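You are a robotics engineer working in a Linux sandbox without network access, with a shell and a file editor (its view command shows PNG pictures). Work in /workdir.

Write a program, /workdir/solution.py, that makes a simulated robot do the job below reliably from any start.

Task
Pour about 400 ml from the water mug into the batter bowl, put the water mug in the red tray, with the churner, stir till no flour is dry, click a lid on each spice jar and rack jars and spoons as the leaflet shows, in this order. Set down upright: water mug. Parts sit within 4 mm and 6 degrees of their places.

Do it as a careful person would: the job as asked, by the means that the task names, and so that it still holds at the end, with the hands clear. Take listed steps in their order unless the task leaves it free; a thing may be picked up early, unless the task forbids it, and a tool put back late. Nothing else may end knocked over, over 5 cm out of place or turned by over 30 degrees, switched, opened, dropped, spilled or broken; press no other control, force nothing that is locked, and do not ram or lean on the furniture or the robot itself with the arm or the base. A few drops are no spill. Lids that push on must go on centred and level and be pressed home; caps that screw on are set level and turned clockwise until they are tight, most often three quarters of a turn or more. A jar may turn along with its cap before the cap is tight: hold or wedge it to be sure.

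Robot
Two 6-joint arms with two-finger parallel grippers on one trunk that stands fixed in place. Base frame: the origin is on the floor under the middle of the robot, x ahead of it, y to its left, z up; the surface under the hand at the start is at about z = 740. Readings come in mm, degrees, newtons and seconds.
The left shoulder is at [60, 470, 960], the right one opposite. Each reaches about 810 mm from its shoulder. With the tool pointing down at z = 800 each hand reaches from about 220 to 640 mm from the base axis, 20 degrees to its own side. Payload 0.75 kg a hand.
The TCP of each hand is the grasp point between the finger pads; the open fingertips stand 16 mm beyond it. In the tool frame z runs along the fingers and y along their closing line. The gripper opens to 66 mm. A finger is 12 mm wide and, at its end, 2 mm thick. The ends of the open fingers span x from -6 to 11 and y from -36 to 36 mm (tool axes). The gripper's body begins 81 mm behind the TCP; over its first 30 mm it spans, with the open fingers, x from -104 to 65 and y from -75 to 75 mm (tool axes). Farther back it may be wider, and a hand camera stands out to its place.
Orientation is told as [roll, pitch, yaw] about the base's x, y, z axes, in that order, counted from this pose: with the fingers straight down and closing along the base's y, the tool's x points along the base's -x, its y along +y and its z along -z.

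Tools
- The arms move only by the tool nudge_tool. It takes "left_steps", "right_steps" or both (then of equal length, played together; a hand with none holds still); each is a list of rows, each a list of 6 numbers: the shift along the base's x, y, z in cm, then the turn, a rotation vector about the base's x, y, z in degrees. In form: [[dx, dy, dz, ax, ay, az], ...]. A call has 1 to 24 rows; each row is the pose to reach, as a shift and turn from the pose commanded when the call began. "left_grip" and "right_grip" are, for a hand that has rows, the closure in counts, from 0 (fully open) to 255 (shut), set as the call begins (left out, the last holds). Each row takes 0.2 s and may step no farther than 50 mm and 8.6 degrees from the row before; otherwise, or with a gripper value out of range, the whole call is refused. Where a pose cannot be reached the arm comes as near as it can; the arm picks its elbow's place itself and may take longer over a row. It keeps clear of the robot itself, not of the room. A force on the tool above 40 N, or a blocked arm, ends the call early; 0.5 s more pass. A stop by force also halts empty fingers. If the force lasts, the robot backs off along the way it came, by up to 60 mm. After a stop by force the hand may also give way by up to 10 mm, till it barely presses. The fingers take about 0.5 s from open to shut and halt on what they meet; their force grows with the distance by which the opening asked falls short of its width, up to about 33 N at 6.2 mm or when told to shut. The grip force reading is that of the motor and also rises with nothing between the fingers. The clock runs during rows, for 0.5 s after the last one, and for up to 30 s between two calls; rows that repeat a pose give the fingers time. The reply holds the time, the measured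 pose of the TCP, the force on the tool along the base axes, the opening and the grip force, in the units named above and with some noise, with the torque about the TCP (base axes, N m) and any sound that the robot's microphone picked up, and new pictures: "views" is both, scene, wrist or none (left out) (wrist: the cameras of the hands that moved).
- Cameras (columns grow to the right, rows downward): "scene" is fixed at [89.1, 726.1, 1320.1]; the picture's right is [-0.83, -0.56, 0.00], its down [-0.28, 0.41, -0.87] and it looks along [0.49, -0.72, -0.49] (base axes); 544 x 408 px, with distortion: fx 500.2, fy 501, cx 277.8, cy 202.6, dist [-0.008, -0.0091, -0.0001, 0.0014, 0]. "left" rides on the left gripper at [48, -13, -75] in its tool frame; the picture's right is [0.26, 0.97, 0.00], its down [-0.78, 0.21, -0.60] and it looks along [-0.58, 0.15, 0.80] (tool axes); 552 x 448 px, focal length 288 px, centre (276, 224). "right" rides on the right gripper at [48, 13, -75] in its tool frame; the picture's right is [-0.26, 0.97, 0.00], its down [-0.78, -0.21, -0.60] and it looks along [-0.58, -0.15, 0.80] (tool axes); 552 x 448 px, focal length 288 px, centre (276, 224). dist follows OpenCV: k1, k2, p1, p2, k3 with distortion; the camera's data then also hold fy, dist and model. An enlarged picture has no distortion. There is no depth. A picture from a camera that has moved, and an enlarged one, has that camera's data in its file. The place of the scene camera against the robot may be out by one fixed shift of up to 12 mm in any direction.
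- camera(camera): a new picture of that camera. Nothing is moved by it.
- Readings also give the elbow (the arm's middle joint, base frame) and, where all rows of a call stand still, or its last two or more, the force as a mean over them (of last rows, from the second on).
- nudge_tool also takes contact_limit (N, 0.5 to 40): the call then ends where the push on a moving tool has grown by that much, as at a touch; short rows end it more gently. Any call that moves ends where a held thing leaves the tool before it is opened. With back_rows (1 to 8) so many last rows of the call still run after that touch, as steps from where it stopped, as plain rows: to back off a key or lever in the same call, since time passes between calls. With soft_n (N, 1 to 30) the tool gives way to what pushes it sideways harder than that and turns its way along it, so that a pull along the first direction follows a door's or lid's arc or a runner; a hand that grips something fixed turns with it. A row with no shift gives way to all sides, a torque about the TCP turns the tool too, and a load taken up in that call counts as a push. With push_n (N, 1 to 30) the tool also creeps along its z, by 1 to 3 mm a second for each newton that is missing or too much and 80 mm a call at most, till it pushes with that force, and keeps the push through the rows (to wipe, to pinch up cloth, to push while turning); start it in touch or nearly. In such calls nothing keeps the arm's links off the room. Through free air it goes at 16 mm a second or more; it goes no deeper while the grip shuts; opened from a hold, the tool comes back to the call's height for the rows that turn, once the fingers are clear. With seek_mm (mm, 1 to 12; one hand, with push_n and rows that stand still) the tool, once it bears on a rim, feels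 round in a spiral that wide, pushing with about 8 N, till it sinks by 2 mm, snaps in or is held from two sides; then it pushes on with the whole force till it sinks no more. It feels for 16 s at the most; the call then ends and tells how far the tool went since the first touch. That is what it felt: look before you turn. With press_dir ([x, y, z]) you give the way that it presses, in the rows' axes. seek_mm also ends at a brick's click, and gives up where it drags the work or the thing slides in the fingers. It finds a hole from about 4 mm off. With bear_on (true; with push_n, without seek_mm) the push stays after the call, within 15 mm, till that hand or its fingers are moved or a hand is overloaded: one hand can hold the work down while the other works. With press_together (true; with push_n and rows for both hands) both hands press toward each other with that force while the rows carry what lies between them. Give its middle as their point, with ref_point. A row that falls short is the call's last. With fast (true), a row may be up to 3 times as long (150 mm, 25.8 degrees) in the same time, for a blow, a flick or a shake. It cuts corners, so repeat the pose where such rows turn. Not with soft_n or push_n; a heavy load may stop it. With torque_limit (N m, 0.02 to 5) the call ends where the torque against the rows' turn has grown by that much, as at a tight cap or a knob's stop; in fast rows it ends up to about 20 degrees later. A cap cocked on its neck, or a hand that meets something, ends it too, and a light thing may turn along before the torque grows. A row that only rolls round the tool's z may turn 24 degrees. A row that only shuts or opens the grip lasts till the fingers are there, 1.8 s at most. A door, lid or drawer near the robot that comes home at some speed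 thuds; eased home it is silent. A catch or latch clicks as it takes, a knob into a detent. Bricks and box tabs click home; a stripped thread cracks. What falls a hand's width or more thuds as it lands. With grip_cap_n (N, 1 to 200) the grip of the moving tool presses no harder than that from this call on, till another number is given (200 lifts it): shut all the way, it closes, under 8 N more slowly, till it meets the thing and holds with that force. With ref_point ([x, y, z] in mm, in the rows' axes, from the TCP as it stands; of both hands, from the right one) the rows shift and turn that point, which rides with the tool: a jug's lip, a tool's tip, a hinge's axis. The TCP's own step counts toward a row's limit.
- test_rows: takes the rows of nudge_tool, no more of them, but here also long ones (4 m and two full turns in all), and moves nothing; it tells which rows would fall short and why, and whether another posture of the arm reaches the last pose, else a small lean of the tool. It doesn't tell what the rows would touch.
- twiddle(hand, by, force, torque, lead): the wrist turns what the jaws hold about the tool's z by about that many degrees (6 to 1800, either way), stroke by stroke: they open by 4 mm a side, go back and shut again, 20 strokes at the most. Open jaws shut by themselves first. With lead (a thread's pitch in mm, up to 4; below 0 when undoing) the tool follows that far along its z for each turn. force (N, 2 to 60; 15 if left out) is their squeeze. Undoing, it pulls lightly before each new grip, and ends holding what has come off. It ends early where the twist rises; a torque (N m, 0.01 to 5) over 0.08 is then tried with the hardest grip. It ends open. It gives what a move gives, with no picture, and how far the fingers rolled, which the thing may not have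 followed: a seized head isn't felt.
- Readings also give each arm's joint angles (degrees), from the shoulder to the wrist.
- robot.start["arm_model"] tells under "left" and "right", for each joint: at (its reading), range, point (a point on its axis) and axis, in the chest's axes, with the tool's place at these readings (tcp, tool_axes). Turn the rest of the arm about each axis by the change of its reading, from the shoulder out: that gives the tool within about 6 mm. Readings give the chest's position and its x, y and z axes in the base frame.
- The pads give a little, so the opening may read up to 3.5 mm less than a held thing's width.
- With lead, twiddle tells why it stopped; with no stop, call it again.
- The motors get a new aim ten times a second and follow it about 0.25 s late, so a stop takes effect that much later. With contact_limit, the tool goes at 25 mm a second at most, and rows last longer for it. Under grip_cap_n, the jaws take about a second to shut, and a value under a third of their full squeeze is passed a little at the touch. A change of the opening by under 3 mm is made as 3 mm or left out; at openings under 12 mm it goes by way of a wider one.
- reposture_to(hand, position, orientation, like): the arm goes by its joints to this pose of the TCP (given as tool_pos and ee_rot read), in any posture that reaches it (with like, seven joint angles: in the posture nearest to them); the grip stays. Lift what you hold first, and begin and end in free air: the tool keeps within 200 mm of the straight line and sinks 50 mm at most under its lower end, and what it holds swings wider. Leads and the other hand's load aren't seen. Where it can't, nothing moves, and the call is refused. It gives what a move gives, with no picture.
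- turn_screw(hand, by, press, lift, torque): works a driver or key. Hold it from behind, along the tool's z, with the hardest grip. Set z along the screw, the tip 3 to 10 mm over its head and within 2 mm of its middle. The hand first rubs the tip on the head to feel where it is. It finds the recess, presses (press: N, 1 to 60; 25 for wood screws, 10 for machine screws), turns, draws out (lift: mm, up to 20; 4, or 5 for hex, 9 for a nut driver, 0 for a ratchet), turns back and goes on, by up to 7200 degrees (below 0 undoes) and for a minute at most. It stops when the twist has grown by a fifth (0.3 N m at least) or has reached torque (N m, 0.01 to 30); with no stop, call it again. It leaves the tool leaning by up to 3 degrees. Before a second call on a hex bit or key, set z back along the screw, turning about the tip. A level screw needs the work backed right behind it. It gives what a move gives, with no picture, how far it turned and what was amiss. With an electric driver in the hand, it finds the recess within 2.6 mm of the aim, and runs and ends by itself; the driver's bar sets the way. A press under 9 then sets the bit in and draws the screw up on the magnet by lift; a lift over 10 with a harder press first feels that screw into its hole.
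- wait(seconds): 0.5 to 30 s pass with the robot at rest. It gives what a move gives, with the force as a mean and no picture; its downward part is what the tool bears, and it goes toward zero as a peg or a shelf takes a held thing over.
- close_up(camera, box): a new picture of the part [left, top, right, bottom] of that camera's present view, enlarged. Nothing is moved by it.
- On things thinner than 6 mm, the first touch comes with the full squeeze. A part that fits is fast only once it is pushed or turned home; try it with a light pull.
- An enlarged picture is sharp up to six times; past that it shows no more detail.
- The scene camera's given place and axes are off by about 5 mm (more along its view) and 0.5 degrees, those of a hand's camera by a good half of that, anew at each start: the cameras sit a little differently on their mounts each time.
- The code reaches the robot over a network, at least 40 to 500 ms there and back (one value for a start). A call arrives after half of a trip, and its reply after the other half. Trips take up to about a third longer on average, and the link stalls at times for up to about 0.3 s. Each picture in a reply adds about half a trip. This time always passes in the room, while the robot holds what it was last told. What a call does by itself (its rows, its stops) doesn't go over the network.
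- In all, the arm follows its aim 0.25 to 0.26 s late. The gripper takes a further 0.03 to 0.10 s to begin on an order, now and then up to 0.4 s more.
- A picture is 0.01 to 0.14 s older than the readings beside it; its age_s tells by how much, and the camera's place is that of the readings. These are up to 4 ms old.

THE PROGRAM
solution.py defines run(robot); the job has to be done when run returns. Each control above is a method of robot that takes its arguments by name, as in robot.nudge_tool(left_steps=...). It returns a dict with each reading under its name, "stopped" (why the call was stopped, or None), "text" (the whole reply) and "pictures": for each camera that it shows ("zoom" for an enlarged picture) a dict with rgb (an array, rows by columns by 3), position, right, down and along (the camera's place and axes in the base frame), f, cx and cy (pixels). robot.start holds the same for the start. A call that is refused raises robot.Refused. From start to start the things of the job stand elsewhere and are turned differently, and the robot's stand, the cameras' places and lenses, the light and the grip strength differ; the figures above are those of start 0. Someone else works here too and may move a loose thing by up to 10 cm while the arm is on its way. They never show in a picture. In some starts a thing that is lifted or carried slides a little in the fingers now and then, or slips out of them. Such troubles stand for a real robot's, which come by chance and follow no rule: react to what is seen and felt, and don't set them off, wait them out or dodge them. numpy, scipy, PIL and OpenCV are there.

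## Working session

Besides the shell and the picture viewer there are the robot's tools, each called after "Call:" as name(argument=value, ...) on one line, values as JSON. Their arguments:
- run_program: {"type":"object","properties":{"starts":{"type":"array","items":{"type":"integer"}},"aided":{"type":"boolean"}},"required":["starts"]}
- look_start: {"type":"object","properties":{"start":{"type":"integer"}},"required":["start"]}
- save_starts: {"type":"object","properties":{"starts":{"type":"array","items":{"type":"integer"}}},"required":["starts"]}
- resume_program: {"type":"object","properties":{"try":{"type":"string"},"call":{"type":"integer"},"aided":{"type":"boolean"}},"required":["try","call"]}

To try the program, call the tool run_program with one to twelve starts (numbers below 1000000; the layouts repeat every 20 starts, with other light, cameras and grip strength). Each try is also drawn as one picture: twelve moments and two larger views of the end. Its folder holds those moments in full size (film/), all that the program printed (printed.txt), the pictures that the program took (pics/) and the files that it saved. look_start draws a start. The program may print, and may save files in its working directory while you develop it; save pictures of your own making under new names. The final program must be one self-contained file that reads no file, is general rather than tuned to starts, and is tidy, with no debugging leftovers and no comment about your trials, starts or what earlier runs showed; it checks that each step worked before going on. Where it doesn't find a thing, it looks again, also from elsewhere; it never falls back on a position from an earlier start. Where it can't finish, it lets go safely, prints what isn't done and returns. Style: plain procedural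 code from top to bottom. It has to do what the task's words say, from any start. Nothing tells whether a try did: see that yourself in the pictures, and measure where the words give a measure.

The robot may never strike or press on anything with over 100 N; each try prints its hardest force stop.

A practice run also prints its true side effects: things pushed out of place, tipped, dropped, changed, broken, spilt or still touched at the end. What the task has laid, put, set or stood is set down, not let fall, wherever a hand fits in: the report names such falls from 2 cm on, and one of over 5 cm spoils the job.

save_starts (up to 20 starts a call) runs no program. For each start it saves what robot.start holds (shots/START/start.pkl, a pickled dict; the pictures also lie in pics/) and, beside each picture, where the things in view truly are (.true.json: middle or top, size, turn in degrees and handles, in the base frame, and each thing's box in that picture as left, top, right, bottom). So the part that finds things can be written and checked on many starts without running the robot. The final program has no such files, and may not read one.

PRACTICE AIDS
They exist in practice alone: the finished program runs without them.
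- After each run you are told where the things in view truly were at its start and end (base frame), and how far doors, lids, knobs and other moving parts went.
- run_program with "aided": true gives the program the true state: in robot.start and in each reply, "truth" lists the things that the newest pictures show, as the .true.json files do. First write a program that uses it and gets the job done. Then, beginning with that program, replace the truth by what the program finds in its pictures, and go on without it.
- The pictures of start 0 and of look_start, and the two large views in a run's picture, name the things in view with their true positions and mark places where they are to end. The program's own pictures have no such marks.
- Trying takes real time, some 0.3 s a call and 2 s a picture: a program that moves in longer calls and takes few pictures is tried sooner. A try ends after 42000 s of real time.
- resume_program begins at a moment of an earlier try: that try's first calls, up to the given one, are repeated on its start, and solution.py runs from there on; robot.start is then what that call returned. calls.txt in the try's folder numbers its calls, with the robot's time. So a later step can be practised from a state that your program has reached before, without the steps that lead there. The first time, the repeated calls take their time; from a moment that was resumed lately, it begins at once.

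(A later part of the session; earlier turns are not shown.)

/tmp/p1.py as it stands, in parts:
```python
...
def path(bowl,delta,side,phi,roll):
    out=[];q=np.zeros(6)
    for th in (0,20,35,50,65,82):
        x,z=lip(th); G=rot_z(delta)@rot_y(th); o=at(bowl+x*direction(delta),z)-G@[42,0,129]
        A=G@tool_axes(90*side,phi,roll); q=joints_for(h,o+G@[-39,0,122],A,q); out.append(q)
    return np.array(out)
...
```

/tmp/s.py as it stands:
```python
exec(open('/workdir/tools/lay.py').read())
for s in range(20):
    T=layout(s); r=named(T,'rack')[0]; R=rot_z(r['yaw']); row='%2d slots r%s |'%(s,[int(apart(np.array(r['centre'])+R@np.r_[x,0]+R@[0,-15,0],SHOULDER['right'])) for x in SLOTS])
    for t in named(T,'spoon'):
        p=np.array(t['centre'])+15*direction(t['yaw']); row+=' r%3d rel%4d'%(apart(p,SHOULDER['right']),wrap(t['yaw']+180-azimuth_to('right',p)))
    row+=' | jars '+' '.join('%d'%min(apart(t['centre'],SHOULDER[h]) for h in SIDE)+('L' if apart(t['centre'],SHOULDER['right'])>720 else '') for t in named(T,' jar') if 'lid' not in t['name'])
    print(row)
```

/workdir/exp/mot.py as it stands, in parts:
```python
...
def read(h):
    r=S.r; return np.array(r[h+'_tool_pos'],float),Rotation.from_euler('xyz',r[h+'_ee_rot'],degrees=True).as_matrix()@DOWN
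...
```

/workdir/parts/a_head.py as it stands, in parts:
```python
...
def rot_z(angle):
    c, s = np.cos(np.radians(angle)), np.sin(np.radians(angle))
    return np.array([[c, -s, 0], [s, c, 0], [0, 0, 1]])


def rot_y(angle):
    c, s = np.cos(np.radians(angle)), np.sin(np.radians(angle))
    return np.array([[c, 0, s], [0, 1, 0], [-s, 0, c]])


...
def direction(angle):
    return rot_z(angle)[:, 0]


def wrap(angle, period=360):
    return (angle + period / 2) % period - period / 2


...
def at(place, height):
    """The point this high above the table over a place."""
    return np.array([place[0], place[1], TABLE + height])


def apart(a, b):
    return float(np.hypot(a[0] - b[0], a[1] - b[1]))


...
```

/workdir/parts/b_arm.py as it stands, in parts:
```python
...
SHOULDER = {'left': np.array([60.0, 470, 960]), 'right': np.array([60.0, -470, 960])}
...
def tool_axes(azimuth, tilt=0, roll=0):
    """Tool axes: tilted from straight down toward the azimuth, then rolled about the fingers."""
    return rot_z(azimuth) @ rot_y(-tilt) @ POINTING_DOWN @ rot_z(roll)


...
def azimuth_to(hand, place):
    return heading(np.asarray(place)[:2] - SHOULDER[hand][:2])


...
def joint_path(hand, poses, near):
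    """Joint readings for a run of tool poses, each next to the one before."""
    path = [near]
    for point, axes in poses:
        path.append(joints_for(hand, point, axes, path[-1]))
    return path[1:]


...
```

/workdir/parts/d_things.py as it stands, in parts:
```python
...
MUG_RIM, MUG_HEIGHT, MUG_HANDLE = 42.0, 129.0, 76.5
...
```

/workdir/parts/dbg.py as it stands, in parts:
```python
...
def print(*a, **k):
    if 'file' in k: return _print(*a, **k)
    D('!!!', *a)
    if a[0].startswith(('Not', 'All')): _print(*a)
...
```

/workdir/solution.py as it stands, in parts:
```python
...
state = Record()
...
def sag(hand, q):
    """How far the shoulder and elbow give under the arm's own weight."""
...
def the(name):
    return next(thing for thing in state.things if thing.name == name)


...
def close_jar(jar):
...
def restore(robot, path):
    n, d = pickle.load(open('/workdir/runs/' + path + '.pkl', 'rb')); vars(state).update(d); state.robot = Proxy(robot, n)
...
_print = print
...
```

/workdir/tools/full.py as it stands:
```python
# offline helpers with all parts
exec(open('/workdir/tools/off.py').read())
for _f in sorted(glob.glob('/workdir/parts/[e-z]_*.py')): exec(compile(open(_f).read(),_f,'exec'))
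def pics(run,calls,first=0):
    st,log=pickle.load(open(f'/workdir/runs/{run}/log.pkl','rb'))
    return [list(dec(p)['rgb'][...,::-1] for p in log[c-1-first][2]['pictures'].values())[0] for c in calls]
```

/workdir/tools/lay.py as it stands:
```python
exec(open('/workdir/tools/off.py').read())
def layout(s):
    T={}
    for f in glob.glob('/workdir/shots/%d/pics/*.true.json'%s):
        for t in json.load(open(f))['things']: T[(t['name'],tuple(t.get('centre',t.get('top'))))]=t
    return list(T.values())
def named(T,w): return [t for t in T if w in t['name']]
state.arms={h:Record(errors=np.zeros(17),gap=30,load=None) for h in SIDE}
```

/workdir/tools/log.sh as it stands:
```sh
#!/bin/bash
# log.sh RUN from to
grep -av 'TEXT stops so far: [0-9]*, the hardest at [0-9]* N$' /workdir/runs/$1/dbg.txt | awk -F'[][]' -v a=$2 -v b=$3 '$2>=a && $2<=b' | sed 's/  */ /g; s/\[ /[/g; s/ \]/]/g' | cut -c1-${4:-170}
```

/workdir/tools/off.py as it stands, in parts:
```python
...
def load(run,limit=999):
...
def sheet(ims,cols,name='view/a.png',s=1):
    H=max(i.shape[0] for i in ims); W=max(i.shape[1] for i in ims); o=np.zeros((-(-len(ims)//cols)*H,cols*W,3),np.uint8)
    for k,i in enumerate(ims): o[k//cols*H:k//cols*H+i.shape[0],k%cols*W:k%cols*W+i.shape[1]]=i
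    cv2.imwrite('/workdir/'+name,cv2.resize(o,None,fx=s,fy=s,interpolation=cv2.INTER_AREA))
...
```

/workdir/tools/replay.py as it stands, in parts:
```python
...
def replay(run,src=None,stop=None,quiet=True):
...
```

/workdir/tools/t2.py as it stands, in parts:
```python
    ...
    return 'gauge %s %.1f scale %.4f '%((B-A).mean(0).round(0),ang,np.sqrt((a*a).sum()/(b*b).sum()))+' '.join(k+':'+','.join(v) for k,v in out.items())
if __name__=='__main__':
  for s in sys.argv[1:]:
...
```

View /workdir/view/a.png

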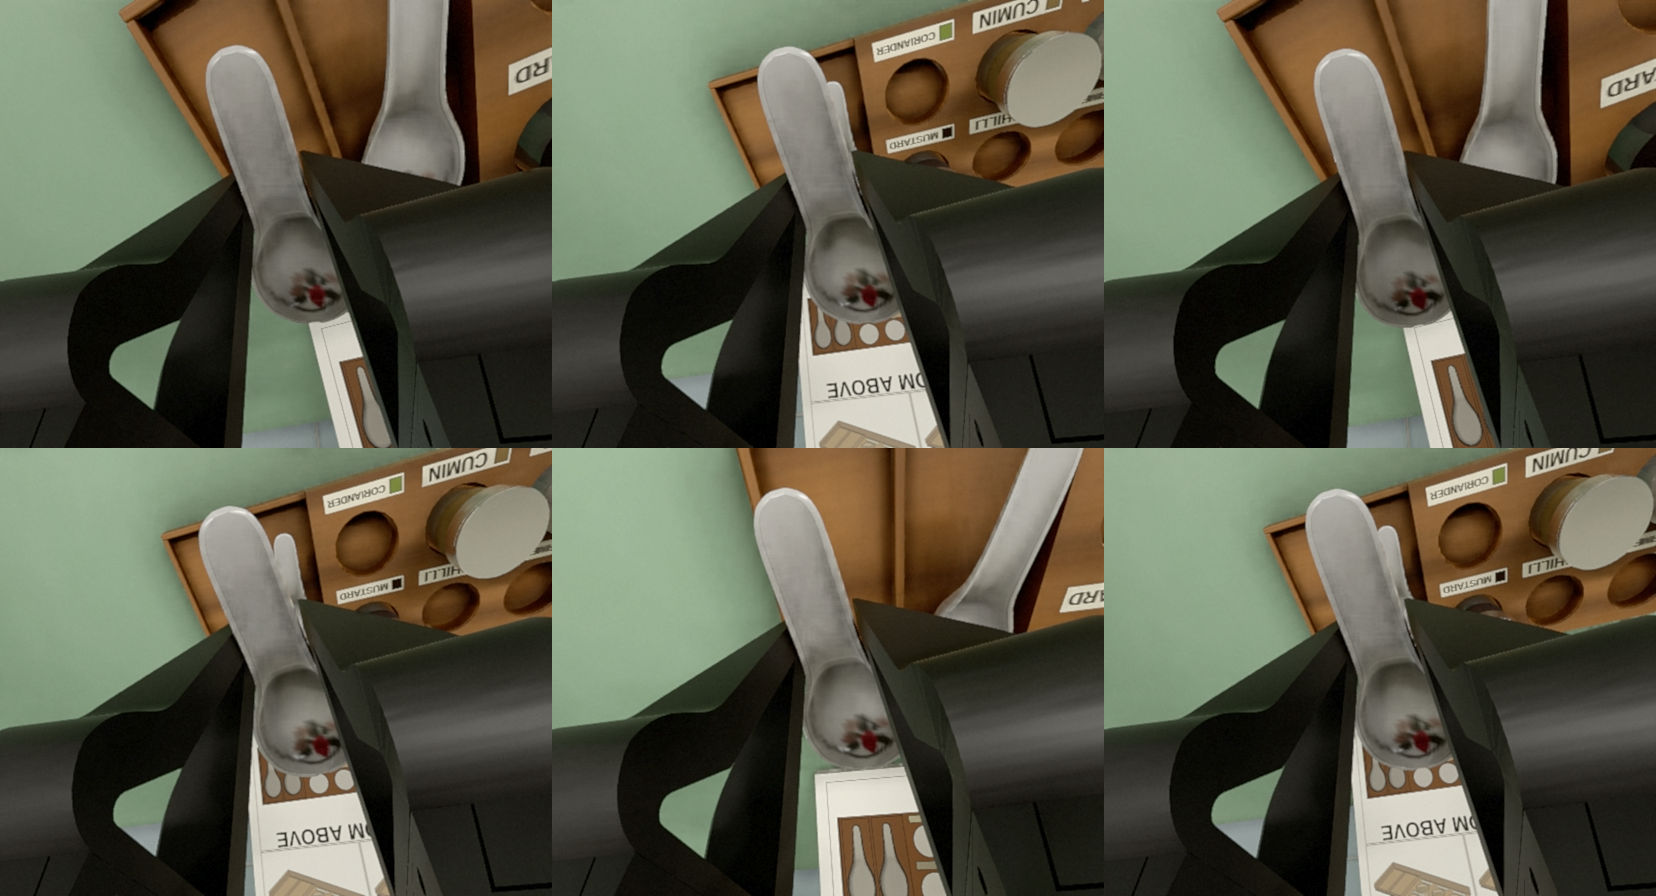

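```bash
cd /workdir; tools/log.sh 018_start21 55 90 200; tools/log.sh 018_start20 55 95 200; python3 - <<'E'
exec(open('/workdir/tools/full.py').read())
st,log=pickle.load(open('runs/018_start21/log.pkl','rb'))
c=[i+1 for i,l in enumerate(log) if l[2] and l[2].get('pictures') and l[0]!='close_up' and 66<i<85]; print(c)
ims=pics('018_start21',c)
sheet([(255*(i/255)**.8).astype(np.uint8) for i in ims],3)
for r in ('014_start1','015_start1'):
    st,log=pickle.load(open(f'runs/{r}/log.pkl','rb')); print(r,[(i+1,l[0],list(l[2]['pictures'])) for i,l in enumerate(log) if l[2] and l[2].get('pictures')])
E
```

```text
[55] SURVEY [] [array([-0.6, 0.2, 0.3, 3.7, 0.5, -0.6]), array([0.1, 0.1, -0.1, -0.9, 0. , -1.3])]
[55] ===== pour the water sim 148.6 cpu 33.9
[58] sight mug match 0.94 shown 0.74 [1.6 1.1 0.4] [-0. -0. -3.] d 290.2
[59] level 103.0 0.255 445.5
[61] sight mug match 0.90 shown 0.70 [-0.3 0.2 0.4] [-0. -0. 0.7] d 286.1
[62] level 105.0 0.258 454.7
[62] GRIP mug l tilt30 sw-5 c0.0 r433
[65] sight mug match 0.73 shown 0.86 [-0.1 -0.7 -0.1] [-0. -0. -0.9] d 312.8
[65] seen mug [470.1 332.2] -160.6 TRUE [452.0, 331.0, 805.0] yaw -158.0 tilt 0 z [740.0, 869.0]
[68] sight mug match 0.81 shown 0.60 [1.7 -0.2 1.] [-0. 0. -0.7] d 211.1
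[74] gap 4.8 off [3. -3.1 -0.4] [-3.1 1.9 3.5]
[80] rim 2.6 [4. -2. 0.]
[80] seen bowl [584. 55.5] 0.0 TRUE [584.0, 63.0, 780.0] yaw -93.0 tilt 0 z [740.0, 821.0]
[82] tip 450.1 34.5 100.0 [51.7 49.3 37.4 -8. 62.5 8.5] [-1.3 -1.1 -0.6 -0. 0.1]
[83] TRUE [507.0, -14.0, 893.0] yaw -175.0 tilt 9 z [822.0, 963.0]
[85] TEXT stops so far: 1, the hardest at 40 N / stopped in row 12 (left hand): the force on the tool passed its limit at 40 N (the readings are from after the stop); the commanded pose is now the mea
[85] !!! While trying to pour the water: the left arm was stopped: stopped in row 12 (left hand): the force on the tool passed its limit at 40 N (the readings are from after the stop); the commanded p
[86] PUT mug l tilt30 sw-7 c0.0 r432
[87] TEXT stops so far: 2, the hardest at 40 N / stopped in row 7 (left hand): the force on the tool passed its limit at 40 N (the readings are from after the stop); the commanded pose is now the meas
[87] !!! While trying to pour the water: the left arm was stopped: stopped in row 7 (left hand): the force on the tool passed its limit at 40 N (the readings are from after the stop); the commanded po
[87] PUT mug l tilt30 sw-7 c0.0 r432
[88] TEXT stops so far: 3, the hardest at 40 N / stopped in row 6 (left hand): the force on the tool passed its limit at 40 N (the readings are from after the stop); the commanded pose is now the meas
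[88] !!! While trying to pour the water: the left arm was stopped: stopped in row 6 (left hand): the force on the tool passed its limit at 40 N (the readings are from after the stop); the commanded po
[89] PUT mug l tilt30 sw-7 c0.0 r432
[55] SURVEY [] [array([0.9, -0.5, 0. , -1.9, -3.2, -2.8]), array([-0.1, 0.1, -0.3, -0.6, 1.6, -0.2])]
[55] ===== pour the water sim 123.9 cpu 33.9
[58] sight mug match 0.81 shown 1.00 [0.4 0.9 0.7] [0. -0. -3.3] d 292.7
[59] level 105.0 0.205 454.7
[61] sight mug match 0.84 shown 1.00 [-0.5 0. 0.8] [0. -0. 0.4] d 290.7
[62] level 104.5 0.200 452.4
[62] GRIP mug l tilt51 sw3 c0.9 r533
[65] sight mug match 0.67 shown 1.00 [-0.1 -0.7 -0.2] [-0. 0. -0.] d 339.7
[65] seen mug [552.5 264.3] 106.0 TRUE [539.0, 286.0, 805.0] yaw 109.0 tilt 0 z [740.0, 869.0]
[69] sight mug match 0.70 shown 0.63 [1. 0.9 -0.3] [-0. -0. -2.2] d 188.0
[77] gap 8.7 off [2.7 11.8 1.4] [-1.4 0.4 17.8]
[80] TEXT left hand out of reach, approached as far as the arm can: row 5 (row 5: joint 6 at its end (1 is at the shoulder); short by 9.0 mm and 1.0 degrees)
[83] TEXT left hand out of reach, approached as far as the arm can: row 1 (row 1: the arm can't take that pose from this posture; short by 18.0 mm and 1.0 degrees)
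[84] TEXT left hand out of reach, approached as far as the arm can: row 1 (row 1: the arm can't take that pose from this posture; short by 5.0 mm and 0.0 degrees)
[86] TEXT left hand out of reach, approached as far as the arm can: row 1 (row 1: the arm can't take that pose from this posture; short by 38.0 mm and 6.0 degrees)
[90] rim 0.8 [7. -12. 0.]
[91] TEXT stops so far: 1, the hardest at 43 N / stopped in row 6 (left hand): the force on the tool passed its limit at 43 N (the readings are from after the stop); the commanded pose is now the meas
[91] !!! While trying to pour the water: the left arm was stopped: stopped in row 6 (left hand): the force on the tool passed its limit at 43 N (the readings are from after the stop); the commanded po
[92] PUT mug l tilt51 sw3 c0.9 r533
[68, 79, 83]
014_start1 [(3, 'nudge_tool', ['left']), (4, 'nudge_tool', ['left']), (5, 'close_up', ['zoom']), (7, 'nudge_tool', ['left']), (8, 'nudge_tool', ['left']), (9, 'close_up', ['zoom']), (11, 'nudge_tool', ['left']), (12, 'nudge_tool', ['left']), (13, 'close_up', ['zoom']), (16, 'nudge_tool', ['left']), (17, 'close_up', ['zoom']), (20, 'nudge_tool', ['left']), (21, 'close_up', ['zoom']), (28, 'camera', ['scene']), (30, 'camera', ['scene']), (31, 'camera', ['scene']), (32, 'close_up', ['zoom']), (33, 'nudge_tool', ['left']), (39, 'camera', ['scene']), (42, 'camera', ['scene']), (45, 'camera', ['scene']), (46, 'camera', ['scene']), (47, 'close_up', ['zoom']), (48, 'nudge_tool', ['left']), (51, 'camera', ['scene']), (54, 'camera', ['scene']), (55, 'camera', ['scene']), (56, 'close_up', ['zoom']), (57, 'nudge_tool', ['left']), (60, 'camera', ['scene']), (63, 'camera', ['scene']), (64, 'camera', ['scene']), (65, 'close_up', ['zoom']), (66, 'nudge_tool', ['left']), (69, 'camera', ['scene']), (70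, 'nudge_tool', ['left'])]
015_start1 [(6, 'camera', ['scene']), (7, 'close_up', ['zoom']), (10, 'camera', ['scene']), (11, 'close_up', ['zoom']), (13, 'camera', ['scene']), (14, 'close_up', ['zoom']), (16, 'camera', ['scene']), (17, 'close_up', ['zoom']), (18, 'camera', ['scene']), (19, 'nudge_tool', ['left']), (23, 'camera', ['scene']), (25, 'camera', ['scene']), (27, 'camera', ['scene']), (29, 'camera', ['scene']), (31, 'camera', ['scene']), (33, 'camera', ['scene']), (40, 'nudge_tool', ['left']), (41, 'nudge_tool', ['left']), (42, 'close_up', ['zoom']), (46, 'nudge_tool', ['left']), (47, 'nudge_tool', ['left']), (48, 'close_up', ['zoom']), (52, 'nudge_tool', ['left']), (53, 'close_up', ['zoom']), (56, 'nudge_tool', ['left']), (57, 'close_up', ['zoom'])]
```

View /workdir/view/a.png

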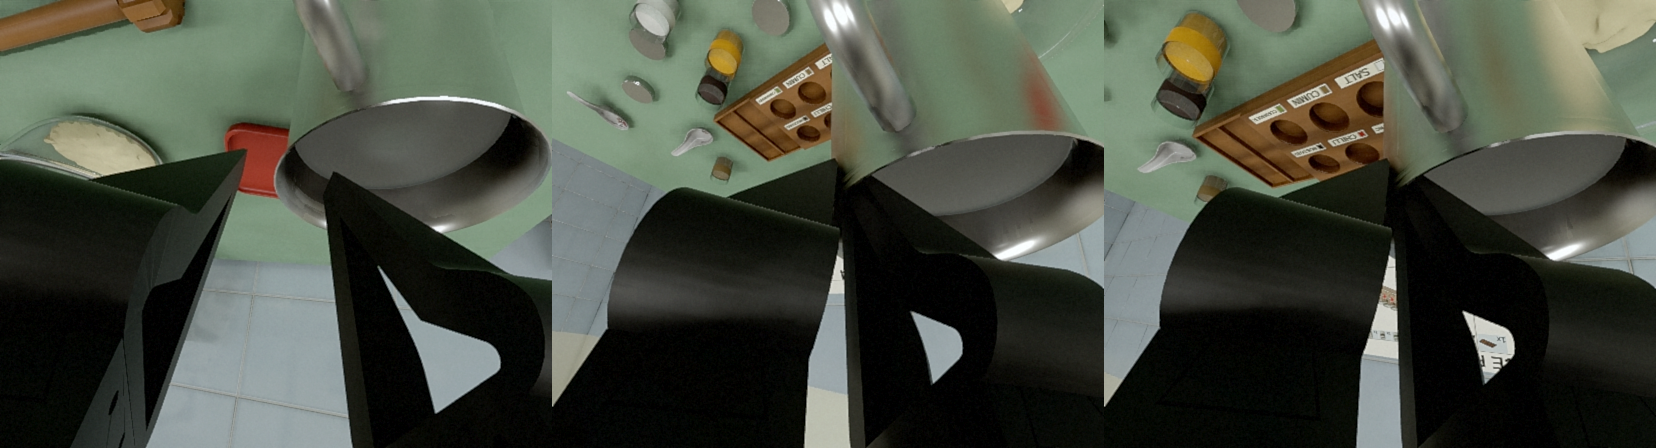

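```bash
cd /workdir; cat > /tmp/phi.py <<'E'
exec(open('/workdir/tools/full.py').read()); exec(open('/workdir/tools/lay.py').read().split('\n',1)[1])
def pp(bowl,side,tilt,wa,back):
    az=azimuth_to('left',bowl); way=az-wa*side
    ahead = np.interp(tilt, [0, 25, 35, 45, 55, 65, 80], [-50, 0, 12, 17, 5, -20, -30])
    angle = np.radians(max(tilt, 1))
    height = max(92 + min((ahead + 98) / np.tan(angle), MUG_HEIGHT * np.cos(angle)), 118)
    frame = rot_z(way) @ rot_y(tilt)
    return at(bowl + ahead * direction(way)-back*direction(way+90*side), height) - frame @ [MUG_RIM, 0, MUG_HEIGHT], frame
for s in range(20):
    T=layout(s); b=np.array(named(T,'bowl')[0]['centre'],float); m=named(T,'mug')[0]; tr=[t for t in named(T,'tray')][0]; trc=np.array(tr.get('centre',tr.get('top')),float)
    mo=np.array(m['centre'],float)-20.5*direction(m['yaw'])
    out=[]
    for back in (0,25):
      for side in (1,-1):
        best=None
        for phi in range(0,56,3):
            for wa in range(60,125,5):
                pad=np.array([-39,-side*(16*np.sin(np.radians(phi))-5),123]); ax=tool_axes(90*side,phi)
                P=np.array(joint_path('left',[(o+a@pad,a@ax) for o,a in (pp(b,side,t,wa,back) for t in np.linspace(0,86,10))],np.zeros(6)))
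                if all(map(within_limits,P)) and P[:,2].min()>33 and abs(P[:,4]).min()>15 and abs(P[:,3]).max()<130: 
                    if best is None or P[:,2].min()>best[2]: best=(phi,wa,int(P[:,2].min()))
            if best: break
        out.append(best)
    print(s,'bowl r%d az%d'%(apart(b,SHOULDER['left']),azimuth_to('left',b)),'mug r%d az%d h%d'%(apart(mo,SHOULDER['left']),azimuth_to('left',mo),wrap(m['yaw']-azimuth_to('left',mo))),'tray r%d az%d'%(apart(trc,SHOULDER['left']),azimuth_to('left',trc)),out)
E
python3 /tmp/phi.py
```

```text
0 bowl r687 az-32 mug r526 az-22 h131 tray r699 az-15 [(39, 85, 43), (39, 85, 43), (30, 85, 37), (30, 85, 37)]
1 bowl r663 az-37 mug r430 az-17 h-140 tray r603 az-21 [(30, 85, 37), (30, 85, 37), (24, 85, 38), (24, 85, 38)]
2 bowl r705 az-36 mug r469 az-21 h-153 tray r621 az-20 [(42, 85, 38), (42, 85, 38), (36, 85, 41), (36, 85, 41)]
3 bowl r636 az-24 mug r456 az-12 h127 tray r696 az-7 [(24, 85, 40), (24, 85, 40), (18, 85, 41), (18, 85, 41)]
4 bowl r611 az-36 mug r443 az-16 h-155 tray r623 az-13 [(18, 85, 41), (18, 85, 41), (12, 85, 42), (12, 85, 42)]
5 bowl r687 az-37 mug r508 az-28 h148 tray r680 az-17 [(39, 85, 44), (39, 85, 44), (30, 85, 38), (30, 85, 38)]
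6 bowl r692 az-27 mug r404 az-7 h81 tray r634 az-12 [(39, 85, 40), (39, 85, 40), (33, 85, 42), (33, 85, 42)]
7 bowl r653 az-33 mug r446 az-10 h-73 tray r650 az-13 [(30, 85, 44), (30, 85, 44), (21, 85, 36), (21, 85, 36)]
8 bowl r635 az-35 mug r464 az-18 h-58 tray r681 az-14 [(24, 85, 40), (24, 85, 40), (18, 85, 41), (18, 85, 41)]
9 bowl r635 az-34 mug r484 az-24 h137 tray r680 az-13 [(24, 85, 41), (24, 85, 41), (18, 85, 41), (18, 85, 41)]Traceback (most recent call last):
  File "/tmp/phi.py", line 10, in <module>
    T=layout(s); b=np.array(named(T,'bowl')[0]['centre'],float); m=named(T,'mug')[0]; tr=[t for t in named(T,'tray')][0]; trc=np.array(tr.get('centre',tr.get('top')),float)
                                                                                         ~~~~~~~~~~~~~~~~~~~~~~~~~~~~^^^
IndexError: list index out of range
```

```bash
cd /workdir; cat exp/mugx.py | head -60; python3 - <<'E'
import pickle
for r,rng in (('018_start21',range(70,85)),('014_start1',range(22,72)),('015_start1',range(0,36))):
    st,log=pickle.load(open(f'runs/{r}/log.pkl','rb'))
    for i in rng:
        n,k,d=log[i]
        if d and 'left_finger_gap' in d and i%2==0: print(r,i+1,d['left_finger_gap'],d['left_gripper_force'],d['left_wrist_force'])
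E
grep -a -i 'tilt' runs/014_start1/dbg.txt runs/015_start1/dbg.txt runs/013_start1/dbg.txt| cut -c1-220 | head -50
```

```text
def true_thing(name, cams=('scene','left')):
    for cam in cams:
        r = state.robot.camera(camera=cam)
        for t in r.get('truth', []):
            if name in t['name']: return t
def eye_pose(h, target, dist, az, tilt):
    axes = tool_axes(az, tilt); return joints_for(h, target - axes @ [48 - dist * .31, 0, -75 + dist * .95], axes)
def zoom(h, view, point, size):
    u = project(view, point); w = size * view.f / ((point - view.place) @ view.axes[:, 2])
    box = [max(u[0] - w, 0), max(u[1] - w, 0), min(u[0] + w, 552), min(u[1] + w, 448)]
    return make_view(h, state.robot.close_up(camera=h, box=[int(b) for b in box])['pictures']['zoom'])
def lip(th):
    s = np.interp(th, [30, 60], [30, 50]); t = np.radians(max(th, 1))
    return s - 92, 92 + min((s + 6) / np.tan(t), 129 * np.cos(t))
def pinch(psi, side, phi, depth=6):
    h = 'left'; m = the('mug'); G = rot_z(psi + 180)
    axes = G @ tool_axes(90 * side, phi); p = m.origin + G @ [-39, -side * (16 * np.sin(np.radians(phi)) - 5), 129 - depth]
    D('pinch', joints_for(h, p, axes), way_clearance(h, [(p - 50 * axes[:, 2], axes), (p, axes)], 30, [m]))
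    set_gap(h, 30); travel(h, joints_for(h, p + 50 * UP, axes)); slide(h, p, axes, .6); settle(h, p, axes)
    D('gap', set_gap(h, 0), state.reply['left_gripper_force'], tool_pose(h)[0] - p)
    take_up(h, m); state.G = Record(origin=state.arms[h].grasp.origin, axes=tool_pose(h)[1].T @ G)
    for z in (15, 35):
        slide(h, p + z * UP, axes, .4); t = true_thing('water mug'); tp, ta = tool_pose(h)
        D(z, 'tool', tp - p, turn_vector(ta @ axes.T), state.arms[h].gap, 'mug', t['tilt'], t['yaw'], t['foot_top_z'], t['centre'])
    return p, axes
def tool_for(o, G):
    A = G @ state.G.axes.T; return o - A @ state.G.origin, A
def pour_q(delta, th):
    x, z = lip(th); G = rot_z(delta) @ rot_y(th); o = at(the('bowl').origin + x * direction(delta), z) - G @ [42, 0, 129]
    return joints_for('left', *tool_for(o, G), state.arms['left'].q)
018_start21 71 30.0 0.1 [0.9, -0.3, 1.9]
018_start21 73 30.0 0.1 [-3.8, 1.0, 1.7]
018_start21 75 4.2 33.5 [1.2, -1.0, -11.4]
018_start21 77 3.8 33.2 [-6.6, 7.8, -9.9]
018_start21 79 3.8 32.9 [-5.0, 5.8, -8.8]
018_start21 81 3.8 33.8 [-4.0, 5.3, -5.5]
018_start21 83 3.8 33.2 [2.1, -1.8, -3.4]
018_start21 85 3.8 32.8 [-6.5, 6.4, -5.5]
014_start1 23 30.0 0.0 [5.3, -2.4, -1.9]
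014_start1 25 30.0 0.0 [0.6, 0.1, 6.6]
014_start1 27 6.9 32.9 [1.3, -1.5, -10.2]
014_start1 29 6.9 33.3 [2.1, 0.2, -9.6]
014_start1 33 6.9 33.3 [2.3, -0.4, -10.9]
014_start1 35 6.9 33.9 [-8.6, 5.2, -5.0]
014_start1 37 6.9 32.9 [14.5, -8.1, -8.6]
014_start1 41 6.9 32.9 [-0.2, -0.6, -2.1]
014_start1 43 6.9 33.0 [0.3, 0.9, -3.6]
014_start1 49 6.9 32.9 [-7.4, 5.8, -4.6]
014_start1 53 6.6 32.7 [-5.3, 5.2, -2.0]
014_start1 57 6.6 33.3 [-4.2, 5.4, -2.6]
014_start1 59 6.6 32.5 [-3.9, 5.2, -1.7]
014_start1 61 6.6 32.9 [-3.4, 5.2, -1.4]
014_start1 67 6.6 33.1 [2.5, -0.2, -7.4]Traceback (most recent call last):
  File "<stdin>", line 5, in <module>
IndexError: list index out of range
```

```bash
cd /workdir; cat > /tmp/r1.py <<'E'
exec(open('/workdir/tools/replay.py').read())
import re
src=open('runs/018_start20/solution.py').read()
src+='''
_f=follow
def follow(hand,path,in_touch=False):
    arm=state.arms[hand]; q0=arm.q; _f(hand,path,in_touch)
    if 323<state.robot.n<384: _print(state.robot.n,'T' if in_touch else ' ','want',np.round(path[-1]-q0,2).tolist(),'miss',np.round(arm.q-path[-1],2).tolist(),'aim-q',np.round(arm.aim_q-arm.q+sag(hand,arm.q),2).tolist())
'''
open('/tmp/s.py','w').write(src)
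G=replay('018_start20','/tmp/s.py',stop=384); print(G['state'].arms['left'].q,G['state'].arms['left'].lag)
E
timeout 550 python3 /tmp/r1.py | sed 's/, / /g' | cut -c1-170
```

```text
CRASH
[19.5 22.2 68.6  4.  47.2  2.6] [[ 0.6 -1.8 -0.8 -1.  -0.   1.9]
 [ 0.8  0.7  0.  -0.4  0.1  5.2]]
```

```bash
cd /workdir; cat > tools/replay.py <<'E'
# replay(run, ck, extra='', stop=None): runs a try's solution.py (+extra source defining main) from a checkpoint on its logged replies
import pickle,sys,os,cv2,numpy as np
class End(BaseException): pass
def replay(run,ck=0,extra='',stop=None,src=None,first=0):
    st,log=pickle.load(open(f'/workdir/runs/{run}/log.pkl','rb')); os.makedirs('/tmp/replay',exist_ok=True); os.chdir('/tmp/replay')
    G={'__name__':'sol'}; src=src or f'/workdir/runs/{run}/solution.py'; exec(compile(open(src).read()+extra,src,'exec'),G)
    G['DBG']=open('/tmp/replay/dbg.txt','w',buffering=1); G['dump']=lambda:None
    class R:
        start=st; Refused=type('Refused',(Exception,),{}); i=ck-first
        def __getattr__(s,name):
            def g(**k):
                G['last_args']=k
                if s.i>=len(log) or (stop and G['state'].robot.n>=stop) or log[s.i][0]!=name: raise End()
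                s.i+=1
                if log[s.i-1][2] is None: raise s.Refused('x')
                r=dict(log[s.i-1][2])
                if r.get('pictures'): r['pictures']={c:dict(p,rgb=cv2.imdecode(p['rgb'],1)) for c,p in r['pictures'].items()}
                return r
            return g
    try: G['main'](R())
    except End as e:
        tb=e.__traceback__; G['frames']={}
        while tb: G['frames'][tb.tb_frame.f_code.co_name]=tb.tb_frame.f_locals; tb=tb.tb_next
    os.chdir('/workdir'); return G
E
cat > /tmp/r1.py <<'E'
exec(open('/workdir/tools/replay.py').read())
src='''
_f=follow
def follow(hand,path,in_touch=False):
    arm=state.arms[hand]; q0=arm.q; _f(hand,path,in_touch)
    if 320<state.robot.n<354: _print(state.robot.n,'T' if in_touch else ' ','want',np.round(path[-1]-q0,2).tolist(),'miss',np.round(arm.q-path[-1],2).tolist(),'aim-q',np.round(arm.aim_q-arm.q+sag(hand,arm.q),1).tolist())
def main(robot):
    restore(robot,'018_start20/ck_305'); _print(state.arms['left'].lag); close_jar(the('turmeric'))
'''
G=replay('018_start20',305,src,stop=384); print(G['state'].arms['left'].q,G['state'].arms['left'].lag)
E
timeout 550 python3 /tmp/r1.py | sed 's/, / /g' | cut -c1-170
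```

```text
[[ 0.4 -0.5 -1.  -0.1  0.5  3.2]
 [ 0.7  1.7 -0.2  0.2  0.8  3.8]]
321   want [0.03 -14.07 -1.93 18.68 16.19 -18.49] miss [0.11 -0.0 -0.26 7.84 0.38 -7.43] aim-q [1.2 0.1 -0.8 -5.0 0.3 8.6]
322   want [20.12 40.17 -71.58 -19.61 31.84 19.59] miss [0.5 -0.13 0.46 2.13 -0.21 -1.38] aim-q [0.8 1.6 -1.4 -0.8 0.7 4.0]
323   want [-0.5 0.13 -0.46 -2.13 0.21 1.38] miss [0.52 -0.09 0.46 1.86 -0.21 -1.05] aim-q [0.5 1.6 -1.6 -1.0 0.8 4.1]
325   want [-0.44 11.41 -12.95 -1.89 0.97 0.94] miss [0.13 -0.57 0.86 1.33 -0.09 -0.67] aim-q [0.5 2.1 -2.3 -0.8 0.8 4.1]
326   want [-0.13 0.57 -0.86 -1.33 0.09 0.67] miss [0.14 -0.09 0.05 0.24 -0.45 0.48] aim-q [0.4 2.0 -1.9 -0.2 1.3 3.4]
327   want [-0.15 1.56 0.53 -0.24 -1.6 -0.49] miss [0.04 -0.15 0.9 0.53 -0.98 -1.78] aim-q [0.4 2.1 -1.5 -0.6 1.0 3.8]
328   want [-0.04 0.33 -0.85 -0.53 0.75 1.78] miss [0.05 0.02 0.05 -0.28 0.07 0.34] aim-q [0.4 2.0 -2.2 -0.1 1.2 3.5]
329 T want [-0.05 0.35 0.04 0.28 -0.52 -0.34] miss [-0.01 -0.2 0.08 2.15 -1.07 -0.87] aim-q [0.4 2.2 -2.3 -0.3 1.5 3.4]
330   want [0.02 0.34 -1.16 -2.15 2.02 0.88] miss [-0.01 -0.28 0.72 0.38 -0.86 -0.36] aim-q [0.4 2.3 -2.9 -0.6 2.1 4.0]
331   want [0.01 0.28 -0.72 -0.38 0.86 0.36] miss [-0.01 -0.04 0.18 -0.08 -0.26 0.23] aim-q [0.4 2.2 -2.7 -0.3 1.9 3.6]
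332 T want [0.0 0.4 -0.09 0.08 -0.18 -0.23] miss [-0.01 0.02 -0.24 1.93 -0.58 -1.23] aim-q [0.4 2.2 -2.4 -0.1 1.3 3.8]
333 T want [0.01 0.29 0.3 -1.93 0.21 1.23] miss [0.05 -0.25 0.39 -0.23 -0.21 -0.17] aim-q [0.4 2.5 -1.8 -0.1 2.0 3.9]
334 T want [-0.05 0.56 -0.34 0.24 -0.15 0.17] miss [-0.11 -0.37 0.12 1.86 -0.65 0.14] aim-q [0.5 2.6 -2.7 -0.0 1.3 3.6]
335   want [-0.06 -1.1 0.68 -1.68 1.32 -0.42] miss [0.04 0.19 0.07 0.11 0.44 -0.63] aim-q [0.4 0.2 -1.4 -0.5 1.4 3.2]
336   want [-0.04 -0.19 -0.07 -0.11 -0.44 0.63] miss [-0.06 0.06 -0.02 0.41 -0.52 -0.48] aim-q [0.5 0.2 -2.6 -0.8 1.1 4.4]
337   want [0.06 -0.06 0.02 -0.41 0.52 0.48] miss [0.24 -0.01 -0.46 -0.14 0.15 0.25] aim-q [0.7 0.3 -2.2 -0.5 1.6 4.0]
338   want [-0.24 0.01 0.46 0.14 -0.15 -0.25] miss [-0.05 -0.0 -0.22 2.13 -0.0 -0.67] aim-q [0.4 0.3 -1.2 -0.4 0.9 3.7]
339   want [0.05 0.0 0.22 -2.13 0.0 0.67] miss [-0.06 -0.09 0.02 0.19 -0.11 0.02] aim-q [0.8 0.4 -1.3 -1.0 1.0 4.2]
340 T want [0.05 0.45 0.06 -0.18 -0.33 -0.02] miss [0.15 0.25 0.18 -0.45 0.02 0.64] aim-q [0.6 1.9 -1.5 -0.4 0.9 3.6]
341 T want [-0.15 0.06 -0.12 0.45 -0.39 -0.64] miss [-0.15 0.02 -0.5 1.65 -0.01 -0.56] aim-q [0.6 1.8 -2.1 -0.5 0.9 4.0]
342 T want [0.15 0.29 0.55 -1.65 -0.34 0.55] miss [0.17 -0.2 -0.01 -0.32 -0.66 0.83] aim-q [0.6 2.4 -1.3 -0.6 1.6 3.4]
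343 T want [-0.17 0.52 0.04 0.32 0.3 -0.84] miss [-0.27 -0.51 -0.08 1.72 -0.05 0.04] aim-q [0.7 2.7 -1.2 -0.6 1.7 3.5]
344   want [0.46 -1.28 0.84 -1.91 1.09 0.27] miss [0.17 0.09 0.33 -0.17 0.36 0.36] aim-q [0.6 0.1 -1.6 -0.7 1.3 3.9]
345   want [-0.17 -0.09 -0.33 0.17 -0.36 -0.36] miss [-0.06 -0.01 -0.05 1.54 -0.52 -0.16] aim-q [0.4 0.2 -2.6 -0.4 1.4 3.5]
346   want [0.06 0.01 0.05 -1.54 0.52 0.16] miss [-0.02 -0.03 -0.17 -0.68 0.22 -0.44] aim-q [0.7 0.2 -2.5 -0.4 1.4 3.8]
347   want [0.02 0.03 0.17 0.68 -0.22 0.44] miss [-0.01 -0.14 0.47 1.04 -0.23 0.17] aim-q [0.7 0.3 -2.0 -0.3 1.4 3.9]
348   want [0.01 0.14 -0.47 -1.04 0.23 -0.17] miss [-0.01 -0.12 -0.14 0.08 0.24 -0.07] aim-q [0.7 2.3 -2.6 -1.0 1.3 4.1]
349 T want [0.01 0.48 0.22 -0.08 -0.69 0.07] miss [-0.03 -0.3 0.4 -0.15 -0.31 -0.1] aim-q [0.7 2.5 -2.2 -0.8 1.6 4.1]
350 T want [0.03 0.6 -0.34 0.15 -0.06 0.1] miss [0.0 -0.2 0.23 0.27 0.08 0.24] aim-q [0.7 2.4 -2.9 -0.1 1.5 3.8]
351 T want [-0.0 0.52 -0.18 -0.27 -0.44 -0.24] miss [0.07 -0.21 -0.06 0.05 0.12 -0.46] aim-q [0.6 2.4 -2.6 -1.0 1.1 3.9]
352 T want [-0.07 0.53 0.09 -0.04 -0.47 0.46] miss [0.09 -0.51 -0.01 -0.48 0.19 0.29] aim-q [0.3 2.7 -1.8 -0.5 1.1 3.6]
353   want [0.1 -0.3 -1.18 0.3 1.82 0.02] miss [-0.12 0.09 -0.53 0.7 0.35 -0.28] aim-q [0.8 0.1 -2.1 -0.5 1.1 3.9]
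[52.5 56.8 54.1  2.2 36.4  2.1] [[ 0.5  0.1 -2.6 -0.7  1.2  3.9]
 [ 0.7  2.3 -1.8 -0.5  1.8  4. ]]
```

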